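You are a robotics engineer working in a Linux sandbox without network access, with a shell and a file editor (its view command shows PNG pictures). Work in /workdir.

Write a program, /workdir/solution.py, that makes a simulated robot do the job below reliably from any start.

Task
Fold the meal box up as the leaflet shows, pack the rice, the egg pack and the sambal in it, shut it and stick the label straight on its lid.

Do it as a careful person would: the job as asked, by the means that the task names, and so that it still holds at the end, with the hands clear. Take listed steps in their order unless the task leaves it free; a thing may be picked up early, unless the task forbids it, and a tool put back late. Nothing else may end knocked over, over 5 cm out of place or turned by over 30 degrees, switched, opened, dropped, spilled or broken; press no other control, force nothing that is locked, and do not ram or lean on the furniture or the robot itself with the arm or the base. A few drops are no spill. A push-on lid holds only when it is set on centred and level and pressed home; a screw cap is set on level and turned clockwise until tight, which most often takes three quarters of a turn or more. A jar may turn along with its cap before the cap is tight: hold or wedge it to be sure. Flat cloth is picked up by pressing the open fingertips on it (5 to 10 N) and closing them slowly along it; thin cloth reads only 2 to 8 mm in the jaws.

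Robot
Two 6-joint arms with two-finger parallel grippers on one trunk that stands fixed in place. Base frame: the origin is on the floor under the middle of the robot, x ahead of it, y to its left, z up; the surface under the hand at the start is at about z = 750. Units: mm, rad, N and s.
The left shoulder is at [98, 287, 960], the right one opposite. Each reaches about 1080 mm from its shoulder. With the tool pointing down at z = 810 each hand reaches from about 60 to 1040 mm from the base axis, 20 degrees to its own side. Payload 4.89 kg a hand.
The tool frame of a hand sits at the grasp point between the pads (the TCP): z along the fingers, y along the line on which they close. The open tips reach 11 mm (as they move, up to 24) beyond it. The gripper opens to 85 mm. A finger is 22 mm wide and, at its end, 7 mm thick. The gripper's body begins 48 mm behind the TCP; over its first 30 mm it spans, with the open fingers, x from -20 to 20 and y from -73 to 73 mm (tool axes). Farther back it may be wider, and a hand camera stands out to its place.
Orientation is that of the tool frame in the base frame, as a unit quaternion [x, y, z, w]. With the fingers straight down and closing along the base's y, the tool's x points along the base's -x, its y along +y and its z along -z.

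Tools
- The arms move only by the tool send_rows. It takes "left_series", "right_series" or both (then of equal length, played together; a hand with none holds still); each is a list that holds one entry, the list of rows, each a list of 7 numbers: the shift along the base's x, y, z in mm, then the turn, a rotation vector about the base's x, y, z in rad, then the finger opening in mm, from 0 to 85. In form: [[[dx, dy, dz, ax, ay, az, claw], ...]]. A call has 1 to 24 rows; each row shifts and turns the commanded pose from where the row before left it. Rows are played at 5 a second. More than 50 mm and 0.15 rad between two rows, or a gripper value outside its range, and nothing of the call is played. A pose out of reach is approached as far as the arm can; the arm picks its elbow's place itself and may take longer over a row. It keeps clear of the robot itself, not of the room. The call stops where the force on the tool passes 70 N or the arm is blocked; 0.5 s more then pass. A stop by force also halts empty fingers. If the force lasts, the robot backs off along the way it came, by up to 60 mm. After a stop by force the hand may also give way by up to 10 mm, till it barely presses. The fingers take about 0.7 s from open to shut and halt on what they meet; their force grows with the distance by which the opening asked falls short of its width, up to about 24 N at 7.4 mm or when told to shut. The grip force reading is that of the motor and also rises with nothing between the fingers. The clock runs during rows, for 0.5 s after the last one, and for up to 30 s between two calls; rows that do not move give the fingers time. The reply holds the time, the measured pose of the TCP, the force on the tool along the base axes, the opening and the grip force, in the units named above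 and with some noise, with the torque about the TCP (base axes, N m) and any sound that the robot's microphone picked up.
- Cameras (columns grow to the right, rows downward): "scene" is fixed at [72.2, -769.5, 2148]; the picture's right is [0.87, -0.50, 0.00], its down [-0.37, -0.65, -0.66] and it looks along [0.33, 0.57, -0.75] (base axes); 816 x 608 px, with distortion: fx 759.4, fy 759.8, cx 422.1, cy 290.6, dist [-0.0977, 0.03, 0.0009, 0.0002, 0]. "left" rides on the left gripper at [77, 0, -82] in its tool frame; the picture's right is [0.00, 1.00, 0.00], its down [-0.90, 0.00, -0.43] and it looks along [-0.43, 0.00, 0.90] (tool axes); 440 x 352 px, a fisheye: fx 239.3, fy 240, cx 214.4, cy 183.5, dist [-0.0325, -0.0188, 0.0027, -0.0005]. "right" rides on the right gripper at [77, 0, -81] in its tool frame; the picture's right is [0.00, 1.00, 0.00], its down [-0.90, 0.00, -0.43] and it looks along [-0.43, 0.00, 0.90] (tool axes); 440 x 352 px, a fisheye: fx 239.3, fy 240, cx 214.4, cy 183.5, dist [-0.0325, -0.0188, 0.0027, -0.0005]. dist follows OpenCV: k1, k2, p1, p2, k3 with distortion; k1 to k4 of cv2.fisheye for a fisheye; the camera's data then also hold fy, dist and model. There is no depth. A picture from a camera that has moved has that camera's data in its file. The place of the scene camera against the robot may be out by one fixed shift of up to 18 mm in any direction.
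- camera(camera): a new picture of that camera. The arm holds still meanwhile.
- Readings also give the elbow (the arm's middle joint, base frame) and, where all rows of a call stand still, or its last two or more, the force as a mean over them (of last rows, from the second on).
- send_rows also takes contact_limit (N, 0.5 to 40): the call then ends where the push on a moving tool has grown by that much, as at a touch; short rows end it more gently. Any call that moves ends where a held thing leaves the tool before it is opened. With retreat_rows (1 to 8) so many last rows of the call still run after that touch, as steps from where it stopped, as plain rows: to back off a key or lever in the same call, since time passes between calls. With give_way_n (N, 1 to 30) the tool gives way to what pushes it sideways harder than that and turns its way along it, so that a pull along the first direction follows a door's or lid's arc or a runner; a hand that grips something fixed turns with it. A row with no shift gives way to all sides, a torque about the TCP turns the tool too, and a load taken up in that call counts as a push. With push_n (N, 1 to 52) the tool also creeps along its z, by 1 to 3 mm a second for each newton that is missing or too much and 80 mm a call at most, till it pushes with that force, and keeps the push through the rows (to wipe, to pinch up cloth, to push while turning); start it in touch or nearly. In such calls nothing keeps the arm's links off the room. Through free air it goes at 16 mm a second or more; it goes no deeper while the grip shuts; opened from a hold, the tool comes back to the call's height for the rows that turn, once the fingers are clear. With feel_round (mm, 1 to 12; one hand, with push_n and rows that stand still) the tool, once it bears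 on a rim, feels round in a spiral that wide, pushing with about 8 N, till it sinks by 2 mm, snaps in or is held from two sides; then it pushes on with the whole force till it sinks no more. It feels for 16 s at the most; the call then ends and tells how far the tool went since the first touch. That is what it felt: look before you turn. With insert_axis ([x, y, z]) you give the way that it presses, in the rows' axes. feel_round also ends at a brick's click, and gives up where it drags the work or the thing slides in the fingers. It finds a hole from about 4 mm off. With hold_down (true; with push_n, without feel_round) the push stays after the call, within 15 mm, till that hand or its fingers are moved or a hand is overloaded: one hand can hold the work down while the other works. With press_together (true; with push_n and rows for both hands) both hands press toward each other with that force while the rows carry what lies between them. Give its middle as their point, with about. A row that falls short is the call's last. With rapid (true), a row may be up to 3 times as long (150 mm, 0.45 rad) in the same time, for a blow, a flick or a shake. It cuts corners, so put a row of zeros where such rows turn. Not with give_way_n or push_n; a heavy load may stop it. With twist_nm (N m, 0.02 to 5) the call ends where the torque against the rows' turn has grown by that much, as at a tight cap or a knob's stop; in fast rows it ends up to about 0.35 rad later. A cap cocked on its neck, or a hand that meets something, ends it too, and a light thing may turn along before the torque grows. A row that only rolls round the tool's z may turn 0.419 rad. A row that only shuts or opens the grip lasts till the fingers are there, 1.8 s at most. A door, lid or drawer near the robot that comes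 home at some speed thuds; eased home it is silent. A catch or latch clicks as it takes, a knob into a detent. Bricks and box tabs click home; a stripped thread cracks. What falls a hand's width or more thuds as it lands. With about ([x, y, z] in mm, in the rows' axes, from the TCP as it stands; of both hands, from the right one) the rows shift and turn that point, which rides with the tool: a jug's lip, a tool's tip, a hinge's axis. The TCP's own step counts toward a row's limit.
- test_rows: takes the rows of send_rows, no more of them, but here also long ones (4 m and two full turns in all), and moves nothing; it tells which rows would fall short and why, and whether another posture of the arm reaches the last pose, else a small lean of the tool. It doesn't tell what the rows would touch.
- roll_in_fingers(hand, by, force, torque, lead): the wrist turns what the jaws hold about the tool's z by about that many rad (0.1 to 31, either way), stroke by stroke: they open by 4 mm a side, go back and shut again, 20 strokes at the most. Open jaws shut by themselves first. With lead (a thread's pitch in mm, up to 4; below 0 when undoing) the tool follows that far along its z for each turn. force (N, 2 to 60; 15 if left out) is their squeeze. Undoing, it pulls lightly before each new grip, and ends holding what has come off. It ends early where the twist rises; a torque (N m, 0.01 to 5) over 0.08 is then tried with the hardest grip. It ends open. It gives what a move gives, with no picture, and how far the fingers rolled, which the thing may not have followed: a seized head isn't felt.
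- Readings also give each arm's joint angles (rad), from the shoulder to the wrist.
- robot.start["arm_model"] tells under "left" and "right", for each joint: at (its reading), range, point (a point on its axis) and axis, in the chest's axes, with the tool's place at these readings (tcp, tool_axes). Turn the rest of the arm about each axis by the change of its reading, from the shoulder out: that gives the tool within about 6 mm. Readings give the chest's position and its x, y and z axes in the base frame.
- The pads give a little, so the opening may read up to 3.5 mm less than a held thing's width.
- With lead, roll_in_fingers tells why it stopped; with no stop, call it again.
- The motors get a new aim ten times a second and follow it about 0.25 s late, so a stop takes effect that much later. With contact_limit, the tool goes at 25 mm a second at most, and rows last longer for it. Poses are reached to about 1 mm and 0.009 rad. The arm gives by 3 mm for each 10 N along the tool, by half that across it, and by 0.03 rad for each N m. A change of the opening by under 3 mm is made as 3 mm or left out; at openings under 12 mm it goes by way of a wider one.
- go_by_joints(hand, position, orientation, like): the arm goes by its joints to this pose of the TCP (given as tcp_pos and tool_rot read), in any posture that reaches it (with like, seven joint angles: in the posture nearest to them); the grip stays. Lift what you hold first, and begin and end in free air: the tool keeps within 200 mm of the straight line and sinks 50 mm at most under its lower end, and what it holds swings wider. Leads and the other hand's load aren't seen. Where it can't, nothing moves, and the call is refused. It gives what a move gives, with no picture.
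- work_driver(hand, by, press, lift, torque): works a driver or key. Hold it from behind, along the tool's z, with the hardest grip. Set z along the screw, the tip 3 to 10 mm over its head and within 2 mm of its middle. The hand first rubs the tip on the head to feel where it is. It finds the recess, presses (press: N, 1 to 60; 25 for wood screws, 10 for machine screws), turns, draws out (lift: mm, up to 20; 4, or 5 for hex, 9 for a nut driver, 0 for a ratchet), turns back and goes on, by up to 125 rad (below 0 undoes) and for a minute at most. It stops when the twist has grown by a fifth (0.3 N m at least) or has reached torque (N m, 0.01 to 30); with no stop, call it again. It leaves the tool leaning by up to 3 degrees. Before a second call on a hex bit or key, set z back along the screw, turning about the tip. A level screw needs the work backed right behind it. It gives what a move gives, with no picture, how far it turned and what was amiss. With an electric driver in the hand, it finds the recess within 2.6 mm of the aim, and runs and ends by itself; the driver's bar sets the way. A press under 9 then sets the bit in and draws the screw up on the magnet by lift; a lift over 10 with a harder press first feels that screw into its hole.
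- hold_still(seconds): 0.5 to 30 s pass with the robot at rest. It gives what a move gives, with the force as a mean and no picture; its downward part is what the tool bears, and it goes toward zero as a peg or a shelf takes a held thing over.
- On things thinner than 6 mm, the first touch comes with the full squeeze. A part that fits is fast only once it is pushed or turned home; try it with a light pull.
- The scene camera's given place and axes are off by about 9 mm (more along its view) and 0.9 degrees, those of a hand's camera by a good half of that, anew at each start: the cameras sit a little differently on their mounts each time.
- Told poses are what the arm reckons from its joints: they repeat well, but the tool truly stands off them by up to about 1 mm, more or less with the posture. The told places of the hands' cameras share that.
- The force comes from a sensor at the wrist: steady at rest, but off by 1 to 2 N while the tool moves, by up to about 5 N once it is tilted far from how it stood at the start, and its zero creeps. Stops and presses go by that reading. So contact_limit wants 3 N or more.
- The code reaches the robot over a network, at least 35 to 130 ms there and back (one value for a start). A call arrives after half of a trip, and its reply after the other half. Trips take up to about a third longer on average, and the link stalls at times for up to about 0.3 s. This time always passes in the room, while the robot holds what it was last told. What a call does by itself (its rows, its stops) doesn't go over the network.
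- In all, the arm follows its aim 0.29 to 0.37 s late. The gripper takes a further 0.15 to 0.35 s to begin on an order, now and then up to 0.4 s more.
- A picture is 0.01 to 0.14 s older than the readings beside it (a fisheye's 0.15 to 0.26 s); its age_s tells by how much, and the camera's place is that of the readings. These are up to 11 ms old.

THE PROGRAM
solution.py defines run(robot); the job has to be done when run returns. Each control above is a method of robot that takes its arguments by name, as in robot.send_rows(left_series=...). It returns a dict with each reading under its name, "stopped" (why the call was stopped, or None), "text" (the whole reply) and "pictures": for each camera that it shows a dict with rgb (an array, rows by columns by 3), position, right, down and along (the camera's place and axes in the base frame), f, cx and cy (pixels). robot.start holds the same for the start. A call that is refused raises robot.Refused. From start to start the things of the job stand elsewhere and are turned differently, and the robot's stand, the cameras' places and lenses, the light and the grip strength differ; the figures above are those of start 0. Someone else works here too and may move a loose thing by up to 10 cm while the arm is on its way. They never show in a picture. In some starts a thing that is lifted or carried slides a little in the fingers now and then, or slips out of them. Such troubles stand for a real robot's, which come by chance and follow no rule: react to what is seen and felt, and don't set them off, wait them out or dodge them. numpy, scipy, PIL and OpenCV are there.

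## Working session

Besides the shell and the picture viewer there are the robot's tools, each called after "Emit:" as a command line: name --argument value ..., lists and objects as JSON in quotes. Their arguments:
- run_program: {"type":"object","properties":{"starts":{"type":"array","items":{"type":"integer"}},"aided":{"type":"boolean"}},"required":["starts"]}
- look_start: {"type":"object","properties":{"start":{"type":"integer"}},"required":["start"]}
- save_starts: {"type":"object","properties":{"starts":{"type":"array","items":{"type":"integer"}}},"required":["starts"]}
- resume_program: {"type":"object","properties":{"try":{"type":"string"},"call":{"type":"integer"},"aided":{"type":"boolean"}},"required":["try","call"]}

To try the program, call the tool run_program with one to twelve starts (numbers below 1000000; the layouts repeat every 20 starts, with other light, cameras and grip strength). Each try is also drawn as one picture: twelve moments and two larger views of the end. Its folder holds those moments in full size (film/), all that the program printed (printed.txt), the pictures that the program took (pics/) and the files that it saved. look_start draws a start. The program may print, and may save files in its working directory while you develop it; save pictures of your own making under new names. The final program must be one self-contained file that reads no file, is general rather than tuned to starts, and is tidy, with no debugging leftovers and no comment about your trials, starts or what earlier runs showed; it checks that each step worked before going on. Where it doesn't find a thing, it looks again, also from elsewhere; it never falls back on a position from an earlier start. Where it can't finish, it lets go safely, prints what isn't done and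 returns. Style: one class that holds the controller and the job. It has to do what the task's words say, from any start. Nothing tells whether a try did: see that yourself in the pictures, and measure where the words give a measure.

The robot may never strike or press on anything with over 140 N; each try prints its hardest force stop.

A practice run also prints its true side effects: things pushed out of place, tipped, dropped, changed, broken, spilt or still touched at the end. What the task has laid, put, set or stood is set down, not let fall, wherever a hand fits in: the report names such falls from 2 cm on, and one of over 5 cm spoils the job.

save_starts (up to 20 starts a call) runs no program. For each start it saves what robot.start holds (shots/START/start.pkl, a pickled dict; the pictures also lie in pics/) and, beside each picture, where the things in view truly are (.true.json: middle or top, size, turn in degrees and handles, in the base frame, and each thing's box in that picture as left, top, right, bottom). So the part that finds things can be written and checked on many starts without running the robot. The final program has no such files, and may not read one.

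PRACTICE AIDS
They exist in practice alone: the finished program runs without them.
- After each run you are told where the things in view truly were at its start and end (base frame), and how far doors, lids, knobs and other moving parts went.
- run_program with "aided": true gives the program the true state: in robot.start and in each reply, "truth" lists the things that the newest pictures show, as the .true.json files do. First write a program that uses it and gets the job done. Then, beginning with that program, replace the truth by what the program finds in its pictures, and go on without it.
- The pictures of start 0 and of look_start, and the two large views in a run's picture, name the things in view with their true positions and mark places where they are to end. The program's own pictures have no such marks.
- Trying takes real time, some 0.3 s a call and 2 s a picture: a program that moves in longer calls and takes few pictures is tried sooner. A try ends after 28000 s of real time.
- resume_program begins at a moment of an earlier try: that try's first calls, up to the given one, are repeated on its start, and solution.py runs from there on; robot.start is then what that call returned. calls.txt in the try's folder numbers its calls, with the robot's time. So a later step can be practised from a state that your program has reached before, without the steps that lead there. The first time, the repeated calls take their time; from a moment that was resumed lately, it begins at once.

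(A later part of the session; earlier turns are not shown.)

```bash
cd /workdir; sed -n 481,960p solution.py
```

```text
        self.board = self.feeder = self.feeder_foot = self.nearest_x = None

    # ---------------------------------------------------------------- moving
    @property
    def origin(self):
        return np.array([*self.box[:2], TABLE])

    @property
    def axes(self):
        return rot('z', self.box[3])

    def read(self, side, what):
        return np.array(self.state[f'{HAND[side]}_{what}'], float)

    def pose(self, side):
        return self.read(side, 'tcp_pos'), Rot.from_quat(self.read(side, 'tool_rot')).as_matrix()

    def opening(self, side):
        return float(np.clip(self.read(side, 'gripper_width'), 0, 85))

    def tip(self, side):
        """The measured place of the fingertips in the box's frame."""
        p, r = self.pose(side)
        return (p + r[:, 2] * tip_length(self.grip[side]) - self.origin) @ self.axes

    def at(self, point, orientation, opening=0.0, across=0.0):
        """The target that puts the fingertips, or a point across from them, at a point of the box's frame."""
        r = self.axes @ orientation
        return self.origin + self.axes @ np.array(point, float) - r @ [0, across, tip_length(opening)], r, opening

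    def shifted(self, target, shift):
        return (target[0] + self.axes @ np.array(shift, float), *target[1:])

    def by(self, side, shift, opening=None):
        return self.shifted((*self.aim[side], self.grip[side] if opening is None else opening), shift)

    def overlook(self, side):
        """The target beside the box from which a hand's camera sees all of it."""
        return self.at([-10, 240 * side, 230], tool(-90 * side, left=15 * side), 85)

    def heed(self, reply):
        """Keeps a reply's readings and counts the clicks heard; tells why the call was stopped, if it was."""
        self.state = reply
        self.clicks += reply['text'].count('click')
        return reply['stopped']

    def send(self, rows, **options):
        return self.heed(self.robot.send_rows(**{HAND[s] + '_series': [r] for s, r in rows.items()}, **options))

    def rows(self, side, way, step, turn):
        """The rows that take a hand through targets (each may name its own step), and the target after each row."""
        (p0, r0), rows, targets = self.aim[side], [], []
        if Rot.from_matrix(way[0][1] @ r0.T).magnitude() > 2.3:
            way = [((p0 + way[0][0]) / 2, DOWN, way[0][2])] + way
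        for p, r, opening, *pace in way:
            d, w = p - p0, Rot.from_matrix(r @ r0.T).as_rotvec()
            n = int(max(1, np.ceil(np.linalg.norm(d) / (pace[0] if pace else step)), np.ceil(np.linalg.norm(w) / turn)))
            rows += [[*map(float, d / n), *map(float, w / n), float(opening)]] * n
            targets += [(p0 + d * k / n, Rot.from_rotvec(w * k / n).as_matrix() @ r0, opening) for k in range(1, n + 1)]
            p0, r0 = p, r
        return rows, targets

    def move(self, ways, step=48.0, turn=0.145, rest=0, patience=20, **options):
        """Takes the hands through their lists of targets; tells whether a touch ended that early."""
        plans = {s: self.rows(s, way, step, turn) for s, way in ways.items()}
        count = max(len(rows) for rows, _ in plans.values()) + rest
        padded = {s: rows + [[0.0] * 6 + rows[-1][6:]] * (count - len(rows)) for s, (rows, _) in plans.items()}
        for first in range(0, count, 24):
            stopped = self.send({s: rows[first:first + 24] for s, rows in padded.items()}, **options)
            row = stopped and re.search(r'row (\d+)', self.state['text'])
            done = first + (int(row[1]) if row else 24)
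            remaining = {s: targets[min(done, len(targets)) - 1:] for s, (_, targets) in plans.items()}
            arrived = all([self.settle(s, targets[0], stopped) for s, targets in remaining.items()])
            if stopped and 'left the tool' in stopped and patience:
                return self.move(remaining, rest=rest, patience=patience - 1, **options)
            if stopped and 'as much as was asked' in stopped:
                return True
            if stopped or not arrived:
                raise RuntimeError(stopped or 'a pose is out of reach')
        return False

    def settle(self, side, target, stopped):
        """Keeps the record of a hand's commanded pose true; tells whether the hand is as near as its load allows."""
        shortfall, load = np.linalg.norm(target[0] - self.pose(side)[0]), np.linalg.norm(self.read(side, 'force'))
        arrived = shortfall < 25 + load / 3
        adrift = not arrived or (shortfall > 2.2 and load < 4)
        self.aim[side], self.grip[side] = self.pose(side) if stopped or adrift else target[:2], target[2]
        return arrived

    def push(self, side, direction, force, rows=8, **options):
        """Lets a hand creep along a direction of the box's frame till it pushes with this force."""
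        self.send({side: [[0.0] * 6 + [float(self.grip[side])]] * rows}, push_n=force,
                  insert_axis=[float(x) for x in self.axes @ direction], **options)
        self.aim[side] = self.pose(side)

    def lean_on(self, side, direction, force, zero=0.0):
        """Moves a hand on step by step till it presses with this force; no step is long enough to overshoot it."""
        way = self.axes @ direction
        stiffness = np.interp(abs(way @ self.aim[side][1][:, 2]), [0, 1], [6.7, 3.8])
        for _ in range(12):
            missing = force + (self.read(side, 'force') - zero) @ way
            if missing < 1 + force / 20:
                return
            self.move({side: [self.by(side, np.multiply(direction, missing / stiffness))]}, step=1.5, rest=2)

    def withdraw(self, side, shift, opening=None):
        self.move({side: [self.by(side, shift, opening)]}, rest=1)
        self.aim[side] = self.pose(side)

    def let_go(self, side):
        self.withdraw(side, [0, 0, 22], min(self.grip[side] + 4, 85) if self.grip[side] else 0)

    def wait(self, seconds):
        if self.heed(self.robot.hold_still(seconds=seconds)):
            self.aim = {s: self.pose(s) for s in HAND}

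    def stand_clear(self):
        """Draws each hand back along its fingers, up and sideways, from wherever a step has left it."""
        for side in sorted(HAND, key=lambda s: -self.tip(s)[2]):
            (p, r), (_, v, z) = self.pose(side), self.tip(side)
            opening = 50 if z > 180 else self.opening(side) + 14 * (1 < self.opening(side) < 20)
            back = self.shifted((p - 60 * r[:, 2], r, opening), [0, 0, 10])
            up = self.shifted(back, [0, 0, max(130 - z + 60 * r[2, 2], 0)])
            self.aim[side] = p, r
            for way in ([(p, r, opening), back], [up, self.shifted(up, [0, side * max(215 - v * side, 0), 0])]):
                try:
                    self.move({side: way}, step=20, rest=1)
                except self.troubles as trouble:
                    print(f'While drawing back: {trouble}')

    # ---------------------------------------------------------------- looking
    def look(self, *sides):
        """Takes pictures with these hands' cameras, or with both."""
        hands = {s: (*self.pose(s), self.opening(s)) for s in HAND}
        self.views = []
        for side in sides or HAND:
            picture = self.robot.camera(camera=HAND[side])['pictures'][HAND[side]]
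            if len(self.tints[side]) < 5:
                self.tints[side].append(table_tint(picture['rgb']))
            give = [0, 0, 0.09 * max(self.read(side, 'force')[2] - 3, 0)]
            picture = dict(picture, position=np.add(picture['position'], give))
            self.views.append(make_view(picture, side, hands, np.median(self.tints[side], 0), self.mounts[side]))
        return self.views

    def fit(self, views, guess, spread=(15, 15, 0, 5), reaches=(12, 6, 3, 3)):
        """The box's pose near a guess, and the share of its outline that shows there."""
        edge_points = partial(silhouette, fold(self.shape, 6), firm(self.shape))
        return track(views, 'table', edge_points, guess, spread, reaches)[:2]

    def locate(self, reach=120):
        """Finds the box in new pictures; returns how far it is from where it was taken to be, or None if unseen."""
        pose, support = self.fit(self.look(), self.box)
        if support < 0.5:
            for guess in search(self.views, fold(self.shape, 40), self.box, reach)[:2]:
                other = self.fit(self.views, guess)
                if other[1] > max(support + 0.15, 0.45):
                    pose, support = other
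        if support < 0.33:
            return None
        shift, self.box = np.linalg.norm((pose - self.box) * [1, 1, 0, 2]), pose
        return shift

    def lookouts(self, *sides):
        """Takes the hands to one high place after another."""
        for place in LOOKOUTS:
            self.move({s: [(np.multiply(place, [1, s, 1]), DOWN, 85)] for s in sides}, rest=1)
            yield place

    def hunt(self, side, name, height):
        """The pose of a thing at about this height over the table, on a hand's half of it."""
        middle = np.array([620, 280 * side, self.box[2] + height])
        for _ in self.lookouts(side):
            pose = recognise(self.look(side), name, middle, 330, allowed=self.outside_box)
            if pose is not None:
                return pose
        raise RuntimeError(f'the {name} is not to be seen')

    def stand_off(self):
        """Takes both hands to their places beside the box, and finds it."""
        for _ in range(3):
            self.move({s: [self.overlook(s)] for s in HAND})
            shift = self.locate()
            if shift is not None and shift < 30:
                return
            if shift is None and all(self.locate(240) is None for _ in self.lookouts(*HAND)):
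                break
        raise RuntimeError('the box is not to be seen')

    def gauge(self, panel):
        """Measures a crease's angle in the last pictures; where they leave it open, the expected angle stands."""
        def score(angle):
            rims = fold({**self.shape, panel: angle}, 40)
            return contrast(self.views, rims, self.box, 2) - 0.3 * abs(angle - self.shape.get(panel, 0))

        return max(np.arange(-25, 101, 2.5), key=score)

    def approach(self, hover):
        """Takes the hands to their places over the box, and follows if it has been moved meanwhile."""
        self.move(hover())
        for _ in range(3):
            if (self.locate() or 0) < 8:
                return
            self.move({s: way[-1:] for s, way in hover().items()})
        raise RuntimeError('the box does not stay in its place')

    def hold(self, side, force):
        """Presses the box on the table, and makes sure that it is where the hand expected it."""
        self.push(side, [0, 0, -1], force, hold_down=True)
        if (self.locate() or 0) > 16:
            raise RuntimeError('the box has been moved')

    def survey(self):
        """Finds the blank and learns from it how the cameras sit on the hands; finds the board and the feeder."""
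        self.look()
        for _ in self.lookouts(*HAND):
            self.box = search(self.look(), fold({}, 40), np.array([520, 20, TABLE, 0]), 240)[0]
            if self.calibrate():
                break
        else:
            raise RuntimeError('the blank is not to be seen')
        self.nearest_x = self.box[0] - 25
        rice, egg = (self.hunt(LEFT, name, BOARD) for name in ('rice', 'egg pack'))
        self.board = np.array([*(egg + 0.05 * (egg - rice))[:3], egg[3] + 90]), (138, 62)
        label = self.label_pose(self.hunt(RIGHT, 'label', FEEDER))
        self.feeder, self.feeder_foot = ((np.append(placed([ahead, 0, 0], label), label[3]), (half, 60))
                                         for ahead, half in ((25, 71), (41, 55)))

    def calibrate(self):
        """Fits the cameras' mounts to their own pads and to the blank; tells whether all pictures agree."""
        views = []
        for side in HAND:
            self.move({-side: [self.at([0, -330 * side, 280], tool(60 * side), 85)]})
            for point, r in (([90, 20, 330], tool(-10 * side)), ([60, 70, 230], tool(-90 * side)),
                             ([30, 150, 130], tool(-75 * side, left=35 * side)), ([-20, 60, 130], tool(0, near=25))):
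                self.move({side: [self.at(np.multiply(point, [1, side, 1]), r, 85)]}, rest=1)
                views += self.look(side)
            fit_pads(views[-4:])
        self.move({s: [self.overlook(s)] for s in HAND})
        self.box, _ = self.fit(views, self.box, [30, 30, 1, 10] + [0.4, 0.4, 0.8, 0.5, 0.5, 0.5] * 2, (16, 10, 5, 3, 3))
        supports = [self.fit([view], self.box, (8, 8, 0, 3), (3,))[1] for view in views]
        return min(supports) > 0.2

    @staticmethod
    def label_pose(band):
        """The pose of the label's middle, turned toward its red band, which lies on the side away from the robot."""
        pose = np.array([*band[:3], band[3] % 180 - 90])
        return np.append(placed([-BAND, 0, 0], pose), pose[3])

    # ---------------------------------------------------------------- making room
    def wing_trouble(self, side):
        """How far a hand lacks room or reach at its wing of the flat lid."""
        room = min(gap(outline(hand, side=side), self.box[None], block)[0]
                   for hand, block in ((WING_FINGER, self.board), (WING_HAND, self.feeder)))
        way = np.linalg.norm(placed([290, 125 * side, 0], self.box)[:2] - np.multiply(SHOULDER, [1, side]))
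        return 3 * max(8 - room, 0) + max(way - 800, 0) / 5

    def turn_blank(self):
        """Pushes the left side flap toward the robot, which swings the lid away from the feeder."""
        start, r = np.array([76, 205, 0]), tool(-90)
        self.approach(lambda: {LEFT: [self.at(start + [0, 0, 110], r)]})
        self.move({LEFT: [self.at(start + [0, 0, 3], r)]}, rest=1)
        self.push(LEFT, [0, 0, -1], 3, rows=6)
        self.move({LEFT: [self.by(LEFT, [-75, 0, 0])]}, step=6, rest=1, push_n=3)
        self.aim[LEFT] = self.pose(LEFT)
        self.move({LEFT: [self.by(LEFT, [8, 0, 3]), self.by(LEFT, [10, 0, 80])]})
        self.stand_off()

    def best_place(self, stage, food):
        """The way to a place for the box where the given stage, and if possible the later ones, can be done."""
        grid = np.meshgrid(self.nearest_x + np.arange(0, 171, 10),
                           np.arange(-160, 221, 10), self.box[2], np.arange(-30, 31, 5))
        poses = np.vstack([self.box, np.stack(grid, -1).reshape(-1, 4)])
        x, y, _, turn = poses.T
        cost = (np.maximum(520 - x, 0) / 15) ** 2 + (np.maximum(x - 620, 0) / 30) ** 2
        cost += (np.maximum(abs(y) - 50, 0) / 40) ** 2 + (turn / 7) ** 2
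        cost += np.abs(poses - self.box) @ [0.005, 0.005, 0, 0.02] + 7 * (np.arange(len(poses)) > 0)
        blocks = {LEFT: self.board, RIGHT: self.feeder}

        def crowding(points, block):
            return (np.maximum(24 - gap(points, poses, block), 0) / 3) ** 2

        for name in list(STAGES)[list(STAGES).index(stage):]:
            side, hand, holder, tight = STAGES[name]
            cramp = (np.maximum(195 - np.min([arm_span(side, *pose, poses) for pose in tight], 0), 0) / 5) ** 2
            cost += (1 if name == stage else 0.03) * (cramp + crowding(outline(hand, side=side), blocks[side])
                                                      + crowding(outline(holder, side=-side), blocks[-side]))

        def from_food(poses):
            return np.full(len(poses), np.inf) if food is None else beyond(complex(*food[:2]), poses, (HALF_U, HALF_V))

        cost += (np.maximum(120 - from_food(poses), 0) / 6) ** 2
        flat = [s for s in HAND if self.shape.get(HAND[s] + ' outer', 0) < 80]
        lying = np.vstack([outline(BODY)] + [outline(FLAT_SIDE, side=s) for s in flat])
        cost += crowding(lying, self.board) + crowding(lying, self.feeder_foot)
        for i in np.argsort(cost):
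            if i == 0:
                return []
            for detour in (0, 30, 60, 90):
                half = (self.box + poses[i]) / 2
                half[0] = max(half[0] - detour, self.nearest_x)
                way = np.vstack([np.linspace(self.box, half, 7), np.linspace(half, poses[i], 7)])
                gaps = [gap(lying, way, block) for block in (self.board, self.feeder_foot)] + [from_food(way) - 35]
                if all(g.min() >= min(g[0], 15) - 2 for g in gaps):
                    return [half, poses[i]]

    def make_room(self, stage, food=None):
        """Slides the box by its upright tuck flap to where the hands have room for a stage of the work."""
        r = tool(90, near=-4)
        for _ in range(2):
            places = self.best_place(stage, food)
            if not places:
                return
            ahead = np.interp(self.gauge('back'), [70, 84, 90, 100], [137, 80, 78, 40])
            self.approach(lambda: {RIGHT: [self.at([70, -190, 290], r, 85), self.at([ahead + 5, 0, 290], r, 85)],
                                   LEFT: [self.overlook(LEFT)]})
            self.move({RIGHT: [self.at([ahead, 0, 228], r, 85)]})
            self.move({RIGHT: [self.at([79, 0, 215], r)]}, rest=4)
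            self.check_tuck(RIGHT)
            way = []
            for place in places:
                self.box = place
                way.append(self.at([79, 0, 215], r))
            self.move({RIGHT: way, LEFT: [self.overlook(LEFT)]}, step=15, turn=0.06, rest=1)
            self.leave_tuck(RIGHT)
            self.stand_off()
            if np.linalg.norm((self.box - places[-1]) * [1, 1, 0, 2]) < 14:
                return

    def leave_tuck(self, side):
        self.move({side: [self.by(side, [0, 0, 2], 60)]}, rest=1)
        self.move({side: [self.by(side, [3, 0, 65]), self.by(side, [-10, 195 * side, 65])]})

    # ---------------------------------------------------------------- folding
    def catch_edge(self, side, inward, force):
        """Lands the shut fingers beside a flat flap and presses them against its cut edge."""
        zero = self.read(side, 'force')
        if self.move({side: [self.by(side, [0, 0, -7.5])]}, step=0.7, contact_limit=3):
            self.push(side, [0, 0, -1], 4, rows=5)
        else:
            self.move({side: [self.by(side, [0, 0, 3])]})
        self.lean_on(side, inward, force, zero)

    def lift_edge(self, side, edge, outward, r, opening, force, arc):
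        """Presses the outer finger's pad on a flat flap's cut edge and lifts it along an arc; returns that way."""
        start = self.at(edge + 9 * outward + [0, 0, 6.3] + 3.3 * r[:, 2], r, opening,
                        across=np.sign(outward @ r[:, 1]) * (opening / 2 + 3.4))
        self.move({side: [self.shifted(start, [0, 0, 55]), start]}, rest=1)
        self.catch_edge(side, -outward, force)
        way = [self.by(side, shift) for shift in arc]
        self.move({side: way}, step=15, rest=5)
        return way

    def hold_base(self, side, hover, r):
        """One hand presses the base on the table while the other one waits over its start."""
        lean = tool(-90 * side, left=30 * side)
        self.approach(lambda: {side: [self.at([-22, 70 * side, 110], lean, 30)], -side: [self.at(hover, r)]})
        self.move({side: [self.at([-22, 0, 10], lean, 30)]})
        self.hold(side, 32)

    def hold_flat_side(self, side):
        """Presses a side flap on the table, which leaves the base free."""
        r = tool(-90 * side, left=3 * side)
        self.approach(lambda: {side: [self.at([-25, 225 * side, 110], r, 80)]})
        self.move({side: [self.at([0, 228 * side, 8], r, 80)]})
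        self.hold(side, 28)

    def release(self, holder):
        """Takes the holding hand off the box, and raises both hands."""
        self.let_go(holder)
        self.move({s: [self.by(s, [0, 20 * s, 80])] for s in HAND})

    def behind_lid(self, side, angle, radius=176, sideways=120, lead=0.0):
        """The target that touches the lid's outside when the back wall stands at this angle."""
        lean = np.interp(angle, [30, 70], [10, 0])
        height = radius * sin(angle) - np.interp(angle, [30, 90], [28, 22]) * sin(max(angle, 90))
        x, z = beside(angle, radius, height, lean)
        return self.at([HALF_U + x - lead, sideways * side, z],
                       tool(-90 * side, left=side * np.interp(sideways, [114, 120], [0, 12]), near=-lean))

    def before_front(self, side, angle, lead=0.0):
        """The target that touches the front wall's outside when it stands at this angle."""
        lean = np.interp(angle, [50, 120], [22, 5])
        x, z = beside(angle, WALL, WALL * sin(angle) - 16 * sin(max(angle, 90)), lean)
        return self.at([-HALF_U - x + lead, -50 * side, z], tool(-90 * side, near=lean))

    def lift_back(self):
        """Lifts the lid by a wing's cut edge: a little, to give the pad a firm seat under the edge, and then far."""
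        def arc(angles, shortening):
            points = [chain([WALL, 98 - np.interp(a, *shortening)], [a, min(0.7 * a, 13)]) for a in angles]
            return [[x - WALL - 98, 0, z] for x, z in points]

        for _ in range(3):
            if min(map(self.wing_trouble, HAND)) > 16:
                self.turn_blank()
        side = min((RIGHT, LEFT), key=self.wing_trouble)
        edge, normal = np.array([231.5, 120 * side, 0]), np.array([0.944, 0.33 * side, 0])
        lift = partial(self.lift_edge, side, edge, normal, tool(-70.7 * side, near=-11), 44)
        self.hold_base(-side, edge + 13 * normal + [0, 0, 110], tool(-70.7 * side))
        lift(11, arc((1, 2.5, 5, 8, 12, 16, 20, 24, 28), ([0], [0])))
        way = lift(6, arc((2.5, 5, 8, 12, 16, 21, 27, 34, 42, 50, 58, 66, 72, 78), ([0, 40, 78], [0, 4, 16])))
        self.shape['back'] = 28
        self.move({side: way[-2:6:-1] + [self.shifted(way[7], [35, 0, 0])]}, step=30)
        self.release(-side)

    def fold_back(self):
        """Bends the back wall far past upright, so that it springs back to about upright."""
        side = min((RIGHT, LEFT), key=self.wing_trouble)
        back = partial(self.behind_lid, side)
        self.hold_flat_side(-side)
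        first = back(22, 176, 114, -6)
        self.move({side: [self.shifted(first, [0, 80 * side, 140]), self.shifted(first, [20, 10 * side, 90]), first]})
        path = [(a, 176, 114, 3) for a in (28, 36, 45, 55, 65, 75, 85, 95, 105, 115)]
        path += [(122, 160, 80), (128, 125, 30), (134, 103, -15), (143, 103, -15), (151, 103, -15), (157, 103, -15)]
        self.shape.update({'back': 85, 'left back ear': -20, 'right back ear': -20})
        self.move({side: [back(*p) for p in path]}, step=25)
        self.wait(4)
        self.move({side: [back(*p) for p in path[::-1][3:11]]}, step=35)
        self.withdraw(side, [15, 70 * side, 0])
        self.release(-side)

    def lift_front(self):
        """Lifts the front wall by its cut edge, so that a finger gets under it afterwards."""
        self.make_room('right ears')
        r = tool(90)
        self.hold_base(LEFT, [-147, -120, 110], r)
        arc = [[75 * (1 - cos(a)), 0, WALL * sin(a)] for a in range(3, 52, 3)]
        for _ in range(2):
            self.lift_edge(RIGHT, np.array([-133.2, -30, 0]), np.array([-1, 0, 0]), tool(90, near=14), 30, 14, arc)
            if self.read(RIGHT, 'force') @ self.axes[:, 0] < -3:
                break
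        self.shape['front'] = 20
        self.withdraw(RIGHT, [-34, 0, -12])
        self.move({RIGHT: [self.at([-147, -120, 90], r)]})
        self.release(LEFT)

    def fold_front(self):
        """Bends the front wall far past upright, so that it springs back to about upright."""
        front = partial(self.before_front, RIGHT)
        self.hold_flat_side(LEFT)
        first = front(19, -10)
        self.move({RIGHT: [self.shifted(first, [10, -170, 130]), self.shifted(first, [0, 0, 70]), first]})
        path = [(19, 3), (26, 3), (33, 3), (41, 2), (50, 1)]
        path += [(a, 0) for a in (60, 70, 80, 90, 100, 110, 120, 131, 141, 150, 158)]
        self.shape.update({'front': 85, 'left front ear': -11, 'right front ear': -11})
        self.move({RIGHT: [front(*p) for p in path]}, step=15)
        self.wait(4)
        self.move({RIGHT: [front(a) for a in (130, 115, 100, 85, 72)]}, step=20)
        self.move({RIGHT: [self.at([-120, 0, 110], tool(90)), self.at([-100, -200, 130], tool(90))]})
        self.release(LEFT)

    def fold_ears(self, side):
        """Bends the two ears of one side far inward, so that they stay about square to their walls."""
        def ear(end, angle, short=0.0):
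            if end > 0:
                r = rot('z', 4 * side) @ tool(0, left=side * np.interp(angle, [0, 110], [47, 55]))
            else:
                r = tool(0, left=side * np.interp(angle, [0, 70], [28, 34]),
                         near=np.interp(angle, [0, 90, 150], [19, 8, -6]))
            along = np.array([-end * sin(angle), side * cos(angle), 0])
            out = np.array([end * cos(angle), side * sin(angle), 0])
            radius, height = np.interp(angle, [0, 90], [44, 37]), np.interp(angle, [60, 130], [14, 19])
            off = CARD / 2 + finger_reach(-out, r) + short
            on_wall = np.array([0, side * 95, height]) + radius * along + off * out
            return self.at([end * HALF_U, 0, 0] + rot('y', 4 * end) @ on_wall, r)

        def clear(point, left, near=0.0):
            return self.at(np.multiply(point, [1, side, 1]), tool(0, left=left * side, near=near))

        self.make_room(HAND[side] + ' ears')
        self.hold_flat_side(-side)
        for name, end, hover, low in ((' back ear', 1, ([108, 185, 110], 25), ([106, 172, 32], 36)),
                                      (' front ear', -1, ([-112, 142, 90], 26, 16), ([-106, 140, 45], 28, 19))):
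            if self.shape[HAND[side] + name] >= 50:
                continue
            self.approach(lambda: {side: [clear(*hover)]})
            if self.move({side: [clear(*low), ear(end, 0, 27 + 5 * end)]}, contact_limit=15):
                raise RuntimeError('the hand meets something beside the box')
            self.shape[HAND[side] + name] = 86
            self.move({side: [ear(end, a) for a in (0, 15, 30, 45, 60, 75, 90, 105, 120, 134, 146, 154)]}, step=14)
            self.wait(3)
```

```bash
cd /workdir; sed -n 961,1420p solution.py
```

```text
            last = ear(end, 70)
            self.move({side: [ear(end, a) for a in (130, 110, 90)]
                       + [last, self.shifted(last, [-5 * end, 18 * side, 25]), clear([-25, 150, 100], 26, 5)]}, step=30)
        self.shape.update(front=78, back=78)
        self.release(-side)

    def stand_walls(self):
        """Pushes the front and back walls upright, so that the ears lie low enough for a side to roll over them."""
        front, back = partial(self.before_front, LEFT), partial(self.behind_lid, LEFT)
        self.hold_flat_side(RIGHT)
        first = front(70, -8)
        self.move({LEFT: [self.shifted(first, [-15, 170, 70]), self.shifted(first, [-5, 0, 50]), first]})
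        self.move({LEFT: [front(a) for a in (78, 85, 91)]}, rest=4)
        last, first = front(72), back(70, lead=-10)
        self.move({LEFT: [front(82), last, self.shifted(last, [0, 0, 50]),
                          self.shifted(last, [0, 250, 90]), self.shifted(first, [0, 90, 10]), first]})
        self.move({LEFT: [back(a) for a in (76, 82, 87, 92)]}, rest=4)
        self.move({LEFT: [back(a) for a in (87, 81, 74)] + [self.shifted(back(74), [0, 90, 0])]})
        self.shape.update(front=86, back=86)
        self.release(RIGHT)

    def roll_side(self, side):
        """Folds a side flap's end over, raises it over the ears and presses its tabs into the base."""
        def fingertip(s, z, lean, opening, finger):
            r = tool(0, left=lean * side, near=np.interp(lean, [10, 35], [4, 0]))
            return self.at(np.array([0, side * s, z]) + 3.3 * r[:, 2], r,
                           opening, across=finger * side * (opening / 2 + 3.5))

        def pusher(slope, lead=0.0):
            s, z = np.add(chain([WALL, 6.9], [0, slope / 5]), beside(slope, 69.3, 69.3 * sin(slope) - 22, 22))
            return self.at([0, side * (HALF_V + s - lead), max(z, 5)], tool(0, left=22 * side))

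        def roller(slope, lean, opening):
            return fingertip(175 + 51 * cos(slope) + 7 * sin(slope),
                             7 + 51 * sin(slope) - 7 * cos(slope), lean, opening, -1)

        def lifter(angle, radius, off, lean, opening=50):
            return fingertip(HALF_V + radius * cos(angle) + off * sin(angle),
                             CARD / 2 + radius * sin(angle) - off * cos(angle), lean, opening, 1)

        def astride(z, opening):
            return self.at([0, side * (99.7 - max(opening, 9.5) / 2), z], tool(0, near=15), opening)

        outer, top, inner = (f'{HAND[side]} {part}' for part in ('outer', 'top', 'inner'))
        self.make_room(HAND[side] + ' side')
        start, r = np.array([0, side * 261.5, 3]), tool(45 * side, left=-8 * side, near=5)
        self.approach(lambda: {-side: [self.at([-25, -150 * side, 150], r), self.at([-15, -40 * side, 120], r)],
                               side: [self.at(start + [0, 0, 127], tool())]})
        self.move({-side: [self.at([-3, -28 * side, 6], r)]})
        self.hold(-side, 28)
        if self.shape.get(outer, 0) < 25:
            if self.shape.get(inner, 0) < 8:
                self.move({side: [self.at(start, tool())]}, rest=1)
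                self.catch_edge(side, [0, -side, 0], 15)
                self.move({side: [self.by(side, [0, -side * 77 * (1 - cos(a)), 75 * sin(a)])
                                  for a in (2, *range(5, 58, 4))]})
                self.withdraw(side, [0, 42 * side, -10])
                self.look(side)
                self.shape[inner] = 20
                self.check({inner: 8})
            self.move({side: [pusher(20, -12)]})
            self.move({side: [pusher(a) for a in (20, 28, 38, 50)]
                       + [roller(*p) for p in ((62, 22, 24), (72, 22, 24), (85, 25, 24),
                                               (100, 29, 30), (115, 35, 38), (130, 40, 46))]
                       + [lifter(0, 86, -3.5, 40), lifter(0, 82, -1.9, 40), lifter(0, 78.5, -1.9, 40)]}, step=14)
            self.clicks = 0
            way = [lifter(*p) for p in ((3, 78, -1, 40), (7, 77.5, 0.5, 42), (12, 76.5, 2.5, 45),
                                        (20, 74, 4.6, 48), (32, 71, 4.6, 50))]
        else:
            way = [lifter(30, 115, 4.6, 50, 80), lifter(32, 70, 4.6, 50, 80)]
        self.shape.update({outer: 50, top: 25, inner: 78})
        way += [lifter(angle, radius, 4.6, lean)
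                for angle, radius, lean in ((45, 68, 48), (60, 65, 42), (74, 62, 32), (86, 58, 18), (88, 52, 8))]
        self.move({side: way + [astride(45, 48)]}, step=14)
        self.let_go(-side)
        self.move({-side: [self.by(-side, [-10, -20 * side, 90]), self.by(-side, [-30, -150 * side, 140])]})
        way = [astride(*p) for p in ((39, 42), (33, 36), (29, 31), (26, 26), (23, 21),
                                     (21, 16), (19, 12), (17, 8), (14, 8), (11, 8))]
        for _ in range(3):
            if self.clicks < 2:
                self.press_tabs(side, way)
                way = way[-3:-8:-1] + way[-6:]
        if not self.clicks:
            raise RuntimeError('the tabs do not click home')
        self.shape.update({f'{HAND[side]} {part}': 90 for part in LOCKED}, front=88.5, back=90)
        self.withdraw(side, [0, 0, 22], 50)
        self.move({side: [self.by(side, [-10, 0, 80])]})

    def press_tabs(self, side, way):
        """Squeezes a rolled side wall together and presses it down, ever harder till its two tabs click."""
        self.move({side: way}, rest=2)
        self.lean_on(side, [0, 0, -1], 55)
        for force in (60, 64):
            if self.clicks < 2:
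                self.lean_on(side, [0, 0, -1], force)
        self.wait(1)

    # ---------------------------------------------------------------- packing
    def outside_box(self, pose, margin=12.0):
        return beyond(complex(*pose[:2]), self.box, (HALF_U, HALF_V)) > margin

    def look_into_box(self, name):
        """Tells whether a food shows in the box, and keeps its place there."""
        def apart(pose):
            others = [placed(place, self.box) for other, place in self.packed.items() if other != name]
            return not self.outside_box(pose, 0) and all(np.hypot(*(pose[:2] - other[:2])) > 38 for other in others)

        self.move({LEFT: [self.at([-25, 0, 230], tool(), 85)]})
        self.locate()
        pose = recognise(self.views[:1], name, self.box[:3] + [0, 0, CARD], 130, allowed=apart)
        if pose is not None:
            self.packed[name] = (pose[:3] - self.origin) @ self.axes
        return pose is not None

    def pack(self, name):
        """Takes a food from wherever it lies and sets it down in its place in the box."""
        width, near, u, side = FOOD[name]

        def holding(foot, axes, opening, back=0.0):
            r = axes @ tool(near=near)
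            return foot + axes @ [0, 0, 7] - r[:, 2] * (tip_length(width) + back), r, opening

        def grasp(pose, height=0.0, opening=width + 18):
            turn = pose[3] if side else self.board[0][3]
            return holding(pose[:3] + [0, 0, height + TABLE - self.box[2]], rot('z', (turn + 100) % 180 - 100), opening)

        def inside(opening, shift=(0, 0, 0), back=0.0):
            foot = self.origin + self.axes @ np.add([u, v, CARD + 1 + width / 2 * sin(tilt)], shift)
            return holding(foot, self.axes @ rot('x', tilt * side), opening, back)

        if name in self.taken and self.look_into_box(name):
            return
        if name in self.laid and not self.attempt(name, partial(self.hunt, LEFT, name, BOARD)):
            print(f'The {name} was set down in the box and shows nowhere else.')
            return
        food = self.hunt(LEFT, name, BOARD)
        self.make_room('packing', food)
        self.move({LEFT: [grasp(food, 190, 85)]})
        for height in (70, 30):
            food[2] = self.box[2] + BOARD * (beyond(complex(*food[:2]), *self.board) < 0)
            self.move({LEFT: [grasp(food, height)]}, rest=1)
            before, food = food, recognise(self.look(LEFT), name, food[:3], 150, allowed=self.outside_box)
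            if food is None or np.linalg.norm((food - before)[:2]) > height / 3:
                raise RuntimeError(f'the {name} has been moved')
        touched = self.move({LEFT: [grasp(food, 20), grasp(food)]}, rest=1, contact_limit=4)
        short = touched * (self.pose(LEFT)[0][2] - grasp(food)[0][2] + 1)
        if short > 6:
            self.draw_aside(name, food)
            raise RuntimeError(f'a finger meets something beside the {name}')
        self.move({LEFT: [grasp(food, short, 0)]}, rest=1)
        self.taken.add(name)
        tilt = 22 * abs(side)
        v = side * (31 + width / 2 * cos(tilt)) if side else -6
        try:
            self.check_grip(name)
            beside_box = [inside(0, [-25 - u, 230 - v, z]) for z in (45, 100)]
            self.move({LEFT: [self.by(LEFT, [0, 0, 40])] + beside_box}, step=30)
            self.check_grip(name)
            self.locate()
            self.move({LEFT: [inside(0, [-25 - u, 90 - v, 100]), inside(0, [-10, -12 * side, 100])]}, step=30)
            self.check_grip(name)
            for attempt, shift in enumerate(((0, 0), (-4 if side else -1.5, 4), (0, -8))):
                if attempt:
                    self.move({LEFT: [self.by(LEFT, [0, 0, 10])]})
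                u, v = u + shift[0], v + shift[1]
                above = inside(0, [-3 * abs(side), -10 * side, 15 if side else 27])
                self.move({LEFT: [above, (*inside(0), 4)]}, rest=1, contact_limit=6)
                if self.pose(LEFT)[0][2] < inside(0)[0][2] + 8:
                    break
            if self.tip(LEFT)[2] > 50:
                raise RuntimeError(f'the {name} does not go into the box')
        except self.troubles:
            self.put_back(grasp(food, opening=0), width)
            raise
        self.laid.add(name)
        self.withdraw(LEFT, [0, 0, 0], width + 6)
        self.move({LEFT: [(*inside(width + 6, back=30), 10), inside(width + 6, [-20, 0, 95], 30),
                          self.at([-40, 0, 190], tool(), 85)]})
        if not self.look_into_box(name):
            raise RuntimeError(f'the {name} does not show in the box')

    def draw_aside(self, name, food):
        """Slides a food away from its neighbour, or toward the board's middle, with the fingertips on its top."""
        others = [recognise(self.views, other, food[:3], 90) for other in FOOD if other != name]
        away = min((food - other for other in others if other is not None),
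                   key=lambda d: np.hypot(*d[:2]), default=self.board[0] - food)
        r = self.aim[LEFT][1]
        shift = 20 * np.sign(away[:3] @ r[:, 1]) * r[:, 1]
        over = food[:3] + [0, 0, TABLE - self.box[2] + FOOD_HEIGHT + 8] - r[:, 2] * tip_length(0)
        self.move({LEFT: [self.by(LEFT, [0, 0, 25])]})
        self.move({LEFT: [(over + [0, 0, 15], r, 0), (over, r, 0)]}, rest=2)
        self.push(LEFT, [0, 0, -1], 5)
        self.move({LEFT: [self.by(LEFT, shift @ self.axes)]}, step=2, rest=1)
        self.withdraw(LEFT, [0, 0, 30])

    def check_grip(self, name):
        if abs(self.opening(LEFT) + 1 - FOOD[name][0]) > 5:
            raise RuntimeError(f'the {name} is not held well')

    def put_back(self, grasp, width):
        """Sets down what the left hand may still hold where it was taken from."""
        if self.opening(LEFT) > 15:
            if np.linalg.norm(self.pose(LEFT)[0] - grasp[0]) > 20:
                self.move({LEFT: [self.by(LEFT, [0, 0, max(120 - self.tip(LEFT)[2], 0)]),
                                  self.shifted(grasp, [0, 0, 110])]})
                self.move({LEFT: [grasp]}, contact_limit=5)
            self.move({LEFT: [self.by(LEFT, [0, 0, 0], min(max(self.opening(LEFT), width) + 15, 85))]}, rest=1)

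    # ---------------------------------------------------------------- shutting
    def take_tuck(self, side):
        """Pinches the upright tuck flap and holds the box down by it."""
        r = tool(-90 * side, near=-2)
        self.approach(lambda: {side: [self.at([50, 190 * side, 290], r, 85), self.at([68, 0, 290], r, 85)]})
        self.move({side: [self.at([65, 0, 232], r, 85)]})
        self.move({side: [self.by(side, [0, 0, 0], 0)]}, rest=1)
        self.hold(side, 8)
        self.check_tuck(side)

    def check_tuck(self, side):
        if self.opening(side) < 1.2:
            raise RuntimeError('the tuck flap is not between the fingers')

    def hold_right_wall(self):
        r = tool(90, left=-18)
        self.approach(lambda: {RIGHT: [self.at([0, -150, 130], r, 40)]})
        self.move({RIGHT: [self.at([0, -103, 82], r, 40)]})
        self.hold(RIGHT, 20)

    def fold_wing(self, side):
        """Bends one of the lid's wings far inward while the other hand holds the lid."""
        r = rot('z', 4 * side) @ tool(0, left=side * 60)

        def wing(angle, short=0.0):
            along = np.array([-sin(angle), side * cos(angle), 0])
            out = np.array([cos(angle), side * sin(angle), 0])
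            radius = np.interp(angle, [0, 90], [48, 42])
            off = CARD / 2 + finger_reach(-out, r) + short
            return self.at([63, side * 86.9, 135] + radius * along + off * out, r)

        self.take_tuck(-side)
        first = wing(0, 15)
        self.move({side: [self.shifted(first, [-60, 110 * side, 50]), self.shifted(first, [0, 60 * side, 20]), first]})
        self.shape[HAND[side] + ' wing'] = 86
        self.move({side: [wing(a) for a in (0, 15, 30, 45, 60, 75, 90, 105, 120, 134, 144, 150)]}, step=14)
        self.wait(3)
        away = self.shifted(wing(70), [-20, 70 * side, 20])
        self.move({side: [wing(a) for a in (130, 110, 90, 70)] + [away]}, step=30)
        self.leave_tuck(-side)

    def fold_tuck(self):
        """Turns the pinched tuck flap about its crease."""
        def turned(angle, back=0.0, opening=0):
            turn = self.axes @ rot('y', -angle) @ self.axes.T
            return crease + self.axes @ [angle / 8, 0, 0] + turn @ (p - crease - back * r[:, 2]), turn @ r, opening

        self.hold_right_wall()
        self.take_tuck(LEFT)
        p, r = self.pose(LEFT)
        crease = self.origin + self.axes @ [self.tip(LEFT)[0], 0, 190]
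        self.shape['tuck'] = 46
        self.move({LEFT: [turned(a) for a in range(8, 81, 8)]})
        self.wait(3)
        self.check_tuck(LEFT)
        self.move({LEFT: [turned(a) for a in (72, 64, 56, 48)]})
        self.move({LEFT: [turned(48, 0, 40)]}, rest=1)
        self.move({LEFT: [turned(48, 55, 40), self.at([0, 190, 280], tool(-90), 85)]})
        self.let_go(RIGHT)

    def shut_lid(self):
        """Pulls the tuck flap down, brings the lid over with the flap bent in, and presses it home."""
        def contacts(lid, tuck, along_lid, along_tuck):
            """Where the fingertips touch the outsides of the lid and of the tuck flap, in the side view."""
            crease = np.array([HALF_U - 117.5 * sin(lid), 74.3 + 117.5 * cos(lid)])
            a = lid + tuck
            return (crease + along_lid * np.array([sin(lid), -cos(lid)]) + 4.6 * np.array([cos(lid), sin(lid)]),
                    crease + along_tuck * np.array([-sin(a), cos(a)]) + 4.6 * np.array([cos(a), sin(a)]))

        def jaws(point, near, opening, finger):
            r = tool(-90, near=near)
            return self.at(np.array([point[0], 15, point[1]]) + 3.3 * r[:, 2],
                           r, opening, across=finger * (opening / 2 + 3.3))

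        def astride(lid, tuck):
            back, front = contacts(lid, tuck, 30 + (lid > 4) * lid / 7, 45 - (lid > 4) * lid / 20)
            d = back - front
            return jaws(back, np.degrees(np.arctan2(d[1], d[0])), np.hypot(*d) - 6.6, 1)

        self.hold_right_wall()
        over = self.shifted(jaws(contacts(0, 44, 0, 50)[1], 0, 50, -1), [0, 0, 25])
        self.approach(lambda: {LEFT: [self.at([30, 190, 280], tool(-90), 50), self.shifted(over, [0, 0, 20])]})
        self.shape.update(lid=55, tuck=65)
        pull = [jaws(contacts(lid, tuck, 0, 49)[1], 0, 50, -1) for lid, tuck in ((0, 46), (4, 58), (7, 70), (7, 82))]
        bend = [jaws(contacts(lid, tuck, 0, 47)[1], -5, 48, -1) for lid, tuck in ((6, 93), (4, 104))]
        swing = [astride(lid, 116) for lid in range(10, 65, 6)]
        close = [jaws(contacts(lid, 0, along, 0)[0], near, 42, 1)
                 for lid, along, near in ((67, 30, 20), (71, 24, 12), (77, 24, 5), (84, 25, 0), (90, 26, 0))]
        for way in ([over] + pull, bend + [astride(4, 116)], swing, close):
            self.move({LEFT: way}, step=14)
        for force in (10, 22):
            self.push(LEFT, [0, 0, -1], force, rows=10)
            if self.tip(LEFT)[2] < LID_TOP - 1:
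                self.shape.update({'lid': 91, 'tuck': 90, 'left wing': 90, 'right wing': 90})
                break
        self.withdraw(LEFT, [0, 0, 60])
        self.let_go(RIGHT)

    # ---------------------------------------------------------------- labelling
    def see_label(self, views, label):
        band = recognise(views, 'label', placed([BAND, 0, 0], label), 160)
        if band is None:
            raise RuntimeError('the label has been moved')
        return self.label_pose(band)

    def peel_label(self):
        """Scoops up the label's free third, which bends 15 mm before its middle, and peels from the right corner."""
        def over(point, r, opening=85):
            return placed(point, label) + [0, 0, TABLE - self.box[2]], rot('z', label[3]) @ r, opening

        def pinch(shift=(0, 0, 0), opening=0, roll=0.0):
            r = rot('x', -roll) @ tool(90, near=28)
            corner = np.add([-15.3, 40 - 75 * cos(roll), 75 * sin(roll)], shift)
            return over(corner - r[:, 2] * (PINCH - opening / 7 + tip_length(0)), r, opening)

        label, views = self.label_pose(self.hunt(RIGHT, 'label', FEEDER)), []
        for point, r in (([10, 0, 110], tool()), ([0, -20, 70], tool(70, near=10))):
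            self.move({RIGHT: [over(point, r)]}, rest=1)
            views = self.look(RIGHT) + views
            label = self.see_label(views, label)
        self.move({RIGHT: [pinch((-20, 0, 35), 36)]}, rest=1)
        if np.linalg.norm(self.see_label(self.look(RIGHT), label) - label) > 9:
            raise RuntimeError('the label has been moved')
        self.move({RIGHT: [pinch((-20, 0, -16), 36), (*pinch((-2.5, 0, -16), 36), 7), (*pinch(opening=36), 5)]}, rest=1)
        self.move({RIGHT: [pinch(opening=16)]})
        self.move({RIGHT: [pinch()]}, rest=2)
        self.taken.add('label')
        for most in (6, 10):
            self.move({RIGHT: [pinch(roll=a) for a in np.linspace(0, most, 9)]}, rest=1)
            if not self.move({RIGHT: [pinch((4, 0, 25))]}, step=3, contact_limit=7):
                self.move({RIGHT: [pinch((20, 0, 105))]}, step=20)
                return
        self.move({RIGHT: [pinch(), pinch(opening=20)]}, rest=2)
        raise RuntimeError('the label does not come off the feeder')

    def band_on_lid(self, name, height):
        """How far the label's red band shows from its place on the lid (ahead, left, turn); None if unseen."""
        place = placed([BAND, LABEL_V, height], self.box)
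        band = recognise(self.views[:1], name, place, 75, self.box[3] + np.arange(66, 115, 6))
        return None if band is None else np.append(((band[:3] - place) @ self.axes)[:2], band[3] - self.box[3] - 90)

    def label_shows(self):
        """Tells whether the label lies on the lid, and prints how well."""
        self.move({LEFT: [self.by(LEFT, [0, 0, 40]), self.at([20, LABEL_V, 190], tool(), 85)]}, rest=1)
        self.locate()
        off = self.band_on_lid('label', LID_TOP)
        if off is not None:
            print(f'The label lies {np.hypot(*off[:2]):.0f} mm and {abs(off[2]):.1f} degrees from its place.')
        return off is not None

    def stick_label(self):
        """Sets the label's far edge on the lid, lays it down from there and presses it on."""
        def pinch(slope, opening=0, shift=(0, 0, 0)):
            r, turn = tool(90, near=90 - LAY), rot('z', 2 - error[2])
            corner = np.add([46 - 61.3 * cos(slope), -35, 61.3 * sin(slope)], shift) - PINCH * r[:, 2]
            band = [BAND - 1 - error[0], LABEL_V + 1 - error[1], LID_TOP]
            p, r, _ = self.at(band + turn @ (corner - [BAND, 0, 0]), turn @ r)
            return p, r, opening

        if 'label' in self.taken and self.label_shows():
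            return
        self.peel_label()
        r, error = tool(-90, left=15), np.zeros(3)
        self.move({RIGHT: [pinch(LAY, shift=(0, -60, 60))]})
        self.approach(lambda: {RIGHT: [pinch(LAY, shift=(0, 0, 25))], LEFT: [self.at([50, 20, 190], r, 85)]})
        hanging = self.band_on_lid('hanging label', LID_TOP + 18)
        if hanging is not None:
            error = np.clip((hanging - HANGING) * [1, 0.5, 1], [-10, -5, -6], [10, 5, 6])
        self.move({RIGHT: [pinch(LAY, shift=(0, 0, 25))]}, rest=1)
        self.move({RIGHT: [pinch(a) for a in (LAY, 30, 25, 20, 15, 10, 5, 1)]}, step=4, rest=1)
        self.move({LEFT: [self.at([15, LABEL_V, LID_TOP + 30], r, 24), self.at([15, LABEL_V, LID_TOP + 3], r, 24)]})
        self.push(LEFT, [0, 0, -1], 8, hold_down=True)
        self.move({RIGHT: [pinch(1, 8)]}, rest=2)
        self.move({RIGHT: [pinch(1, 8, (-25, 0, 10))]}, step=3)
        self.move({RIGHT: [self.by(RIGHT, [-12, 0, 25]), self.overlook(RIGHT)]})
        self.withdraw(LEFT, [0, 0, 15])
        for u in (30, 0, -30):
            for opening in (0, 60):
                down = [self.at([u, LABEL_V, LID_TOP + z], tool(), opening) for z in (12, 2)]
                self.move({LEFT: [self.by(LEFT, [0, 0, 8])] + down})
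                self.push(LEFT, [0, 0, -1], 8, rows=6)
        if not self.label_shows():
            raise RuntimeError('the label does not show on the lid')

    # ---------------------------------------------------------------- the job
    def check(self, least):
        """Fails unless each of these creases has been bent at least that far, and the last pictures show it so."""
        angles = {panel: min(self.gauge(panel), self.shape.get(panel, 0)) for panel in least}
        short = {panel: angle for panel, angle in angles.items() if angle < least[panel]}
        self.shape.update(short)
        if short:
            raise RuntimeError(', '.join(f'the {panel} stands at {a:.0f} degrees' for panel, a in short.items()))

    def attempt(self, name, *actions):
        """Tells whether the actions ran to their end."""
        try:
            for action in actions:
                action()
        except self.troubles as trouble:
            print(f'Trouble ({name}): {trouble}')
            return False
        return True

    def ensure(self, name, step, least):
        """Does a step till it has worked, six times at the most; tells whether it has."""
        for _ in range(6):
            finished = self.attempt(name, step)
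            if not finished:
                self.stand_clear()
            if self.attempt(name, self.stand_off, partial(self.check, least)) and (finished or least):
                return True
        return False

    def steps(self):
        """Name, action, and the least angles of the creases afterwards."""
        yield 'find the things', self.survey, {}
        yield 'lift the back wall', self.lift_back, {'back': 18}
        yield 'fold the back wall', self.fold_back, {'back': 72}
        yield 'lift the front wall', self.lift_front, {'front': 8}
        yield 'fold the front wall', self.fold_front, {'front': 70}
        for side in (RIGHT, LEFT):
            ears = {f'{HAND[side]} {end} ear': 50 for end in ('back', 'front')}
            yield f'fold the {HAND[side]} ears', partial(self.fold_ears, side), ears
        yield 'stand the walls upright', self.stand_walls, {'front': 79, 'back': 80}
        for side in HAND:
            yield f'lock the {HAND[side]} wall', partial(self.roll_side, side), {HAND[side] + ' outer': 80}
        for name in FOOD:
            yield f'pack the {name}', partial(self.pack, name), {}
        for side in HAND:
            yield f'fold the {HAND[side]} wing', partial(self.fold_wing, side), {HAND[side] + ' wing': 55}
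        yield 'fold the tuck flap', self.fold_tuck, {}
        yield 'shut the lid', self.shut_lid, {'lid': 80}
        yield 'stick the label on', self.stick_label, {}

    def work(self):
        steps = list(self.steps())
        while steps and self.ensure(*steps[0]):
            steps.pop(0)
        if steps:
            print('Not done: ' + '; '.join(step[0] for step in steps) + '.')
        else:
            print('The box is packed, shut and labelled.')


def run(robot):
    Job(robot).work()
```

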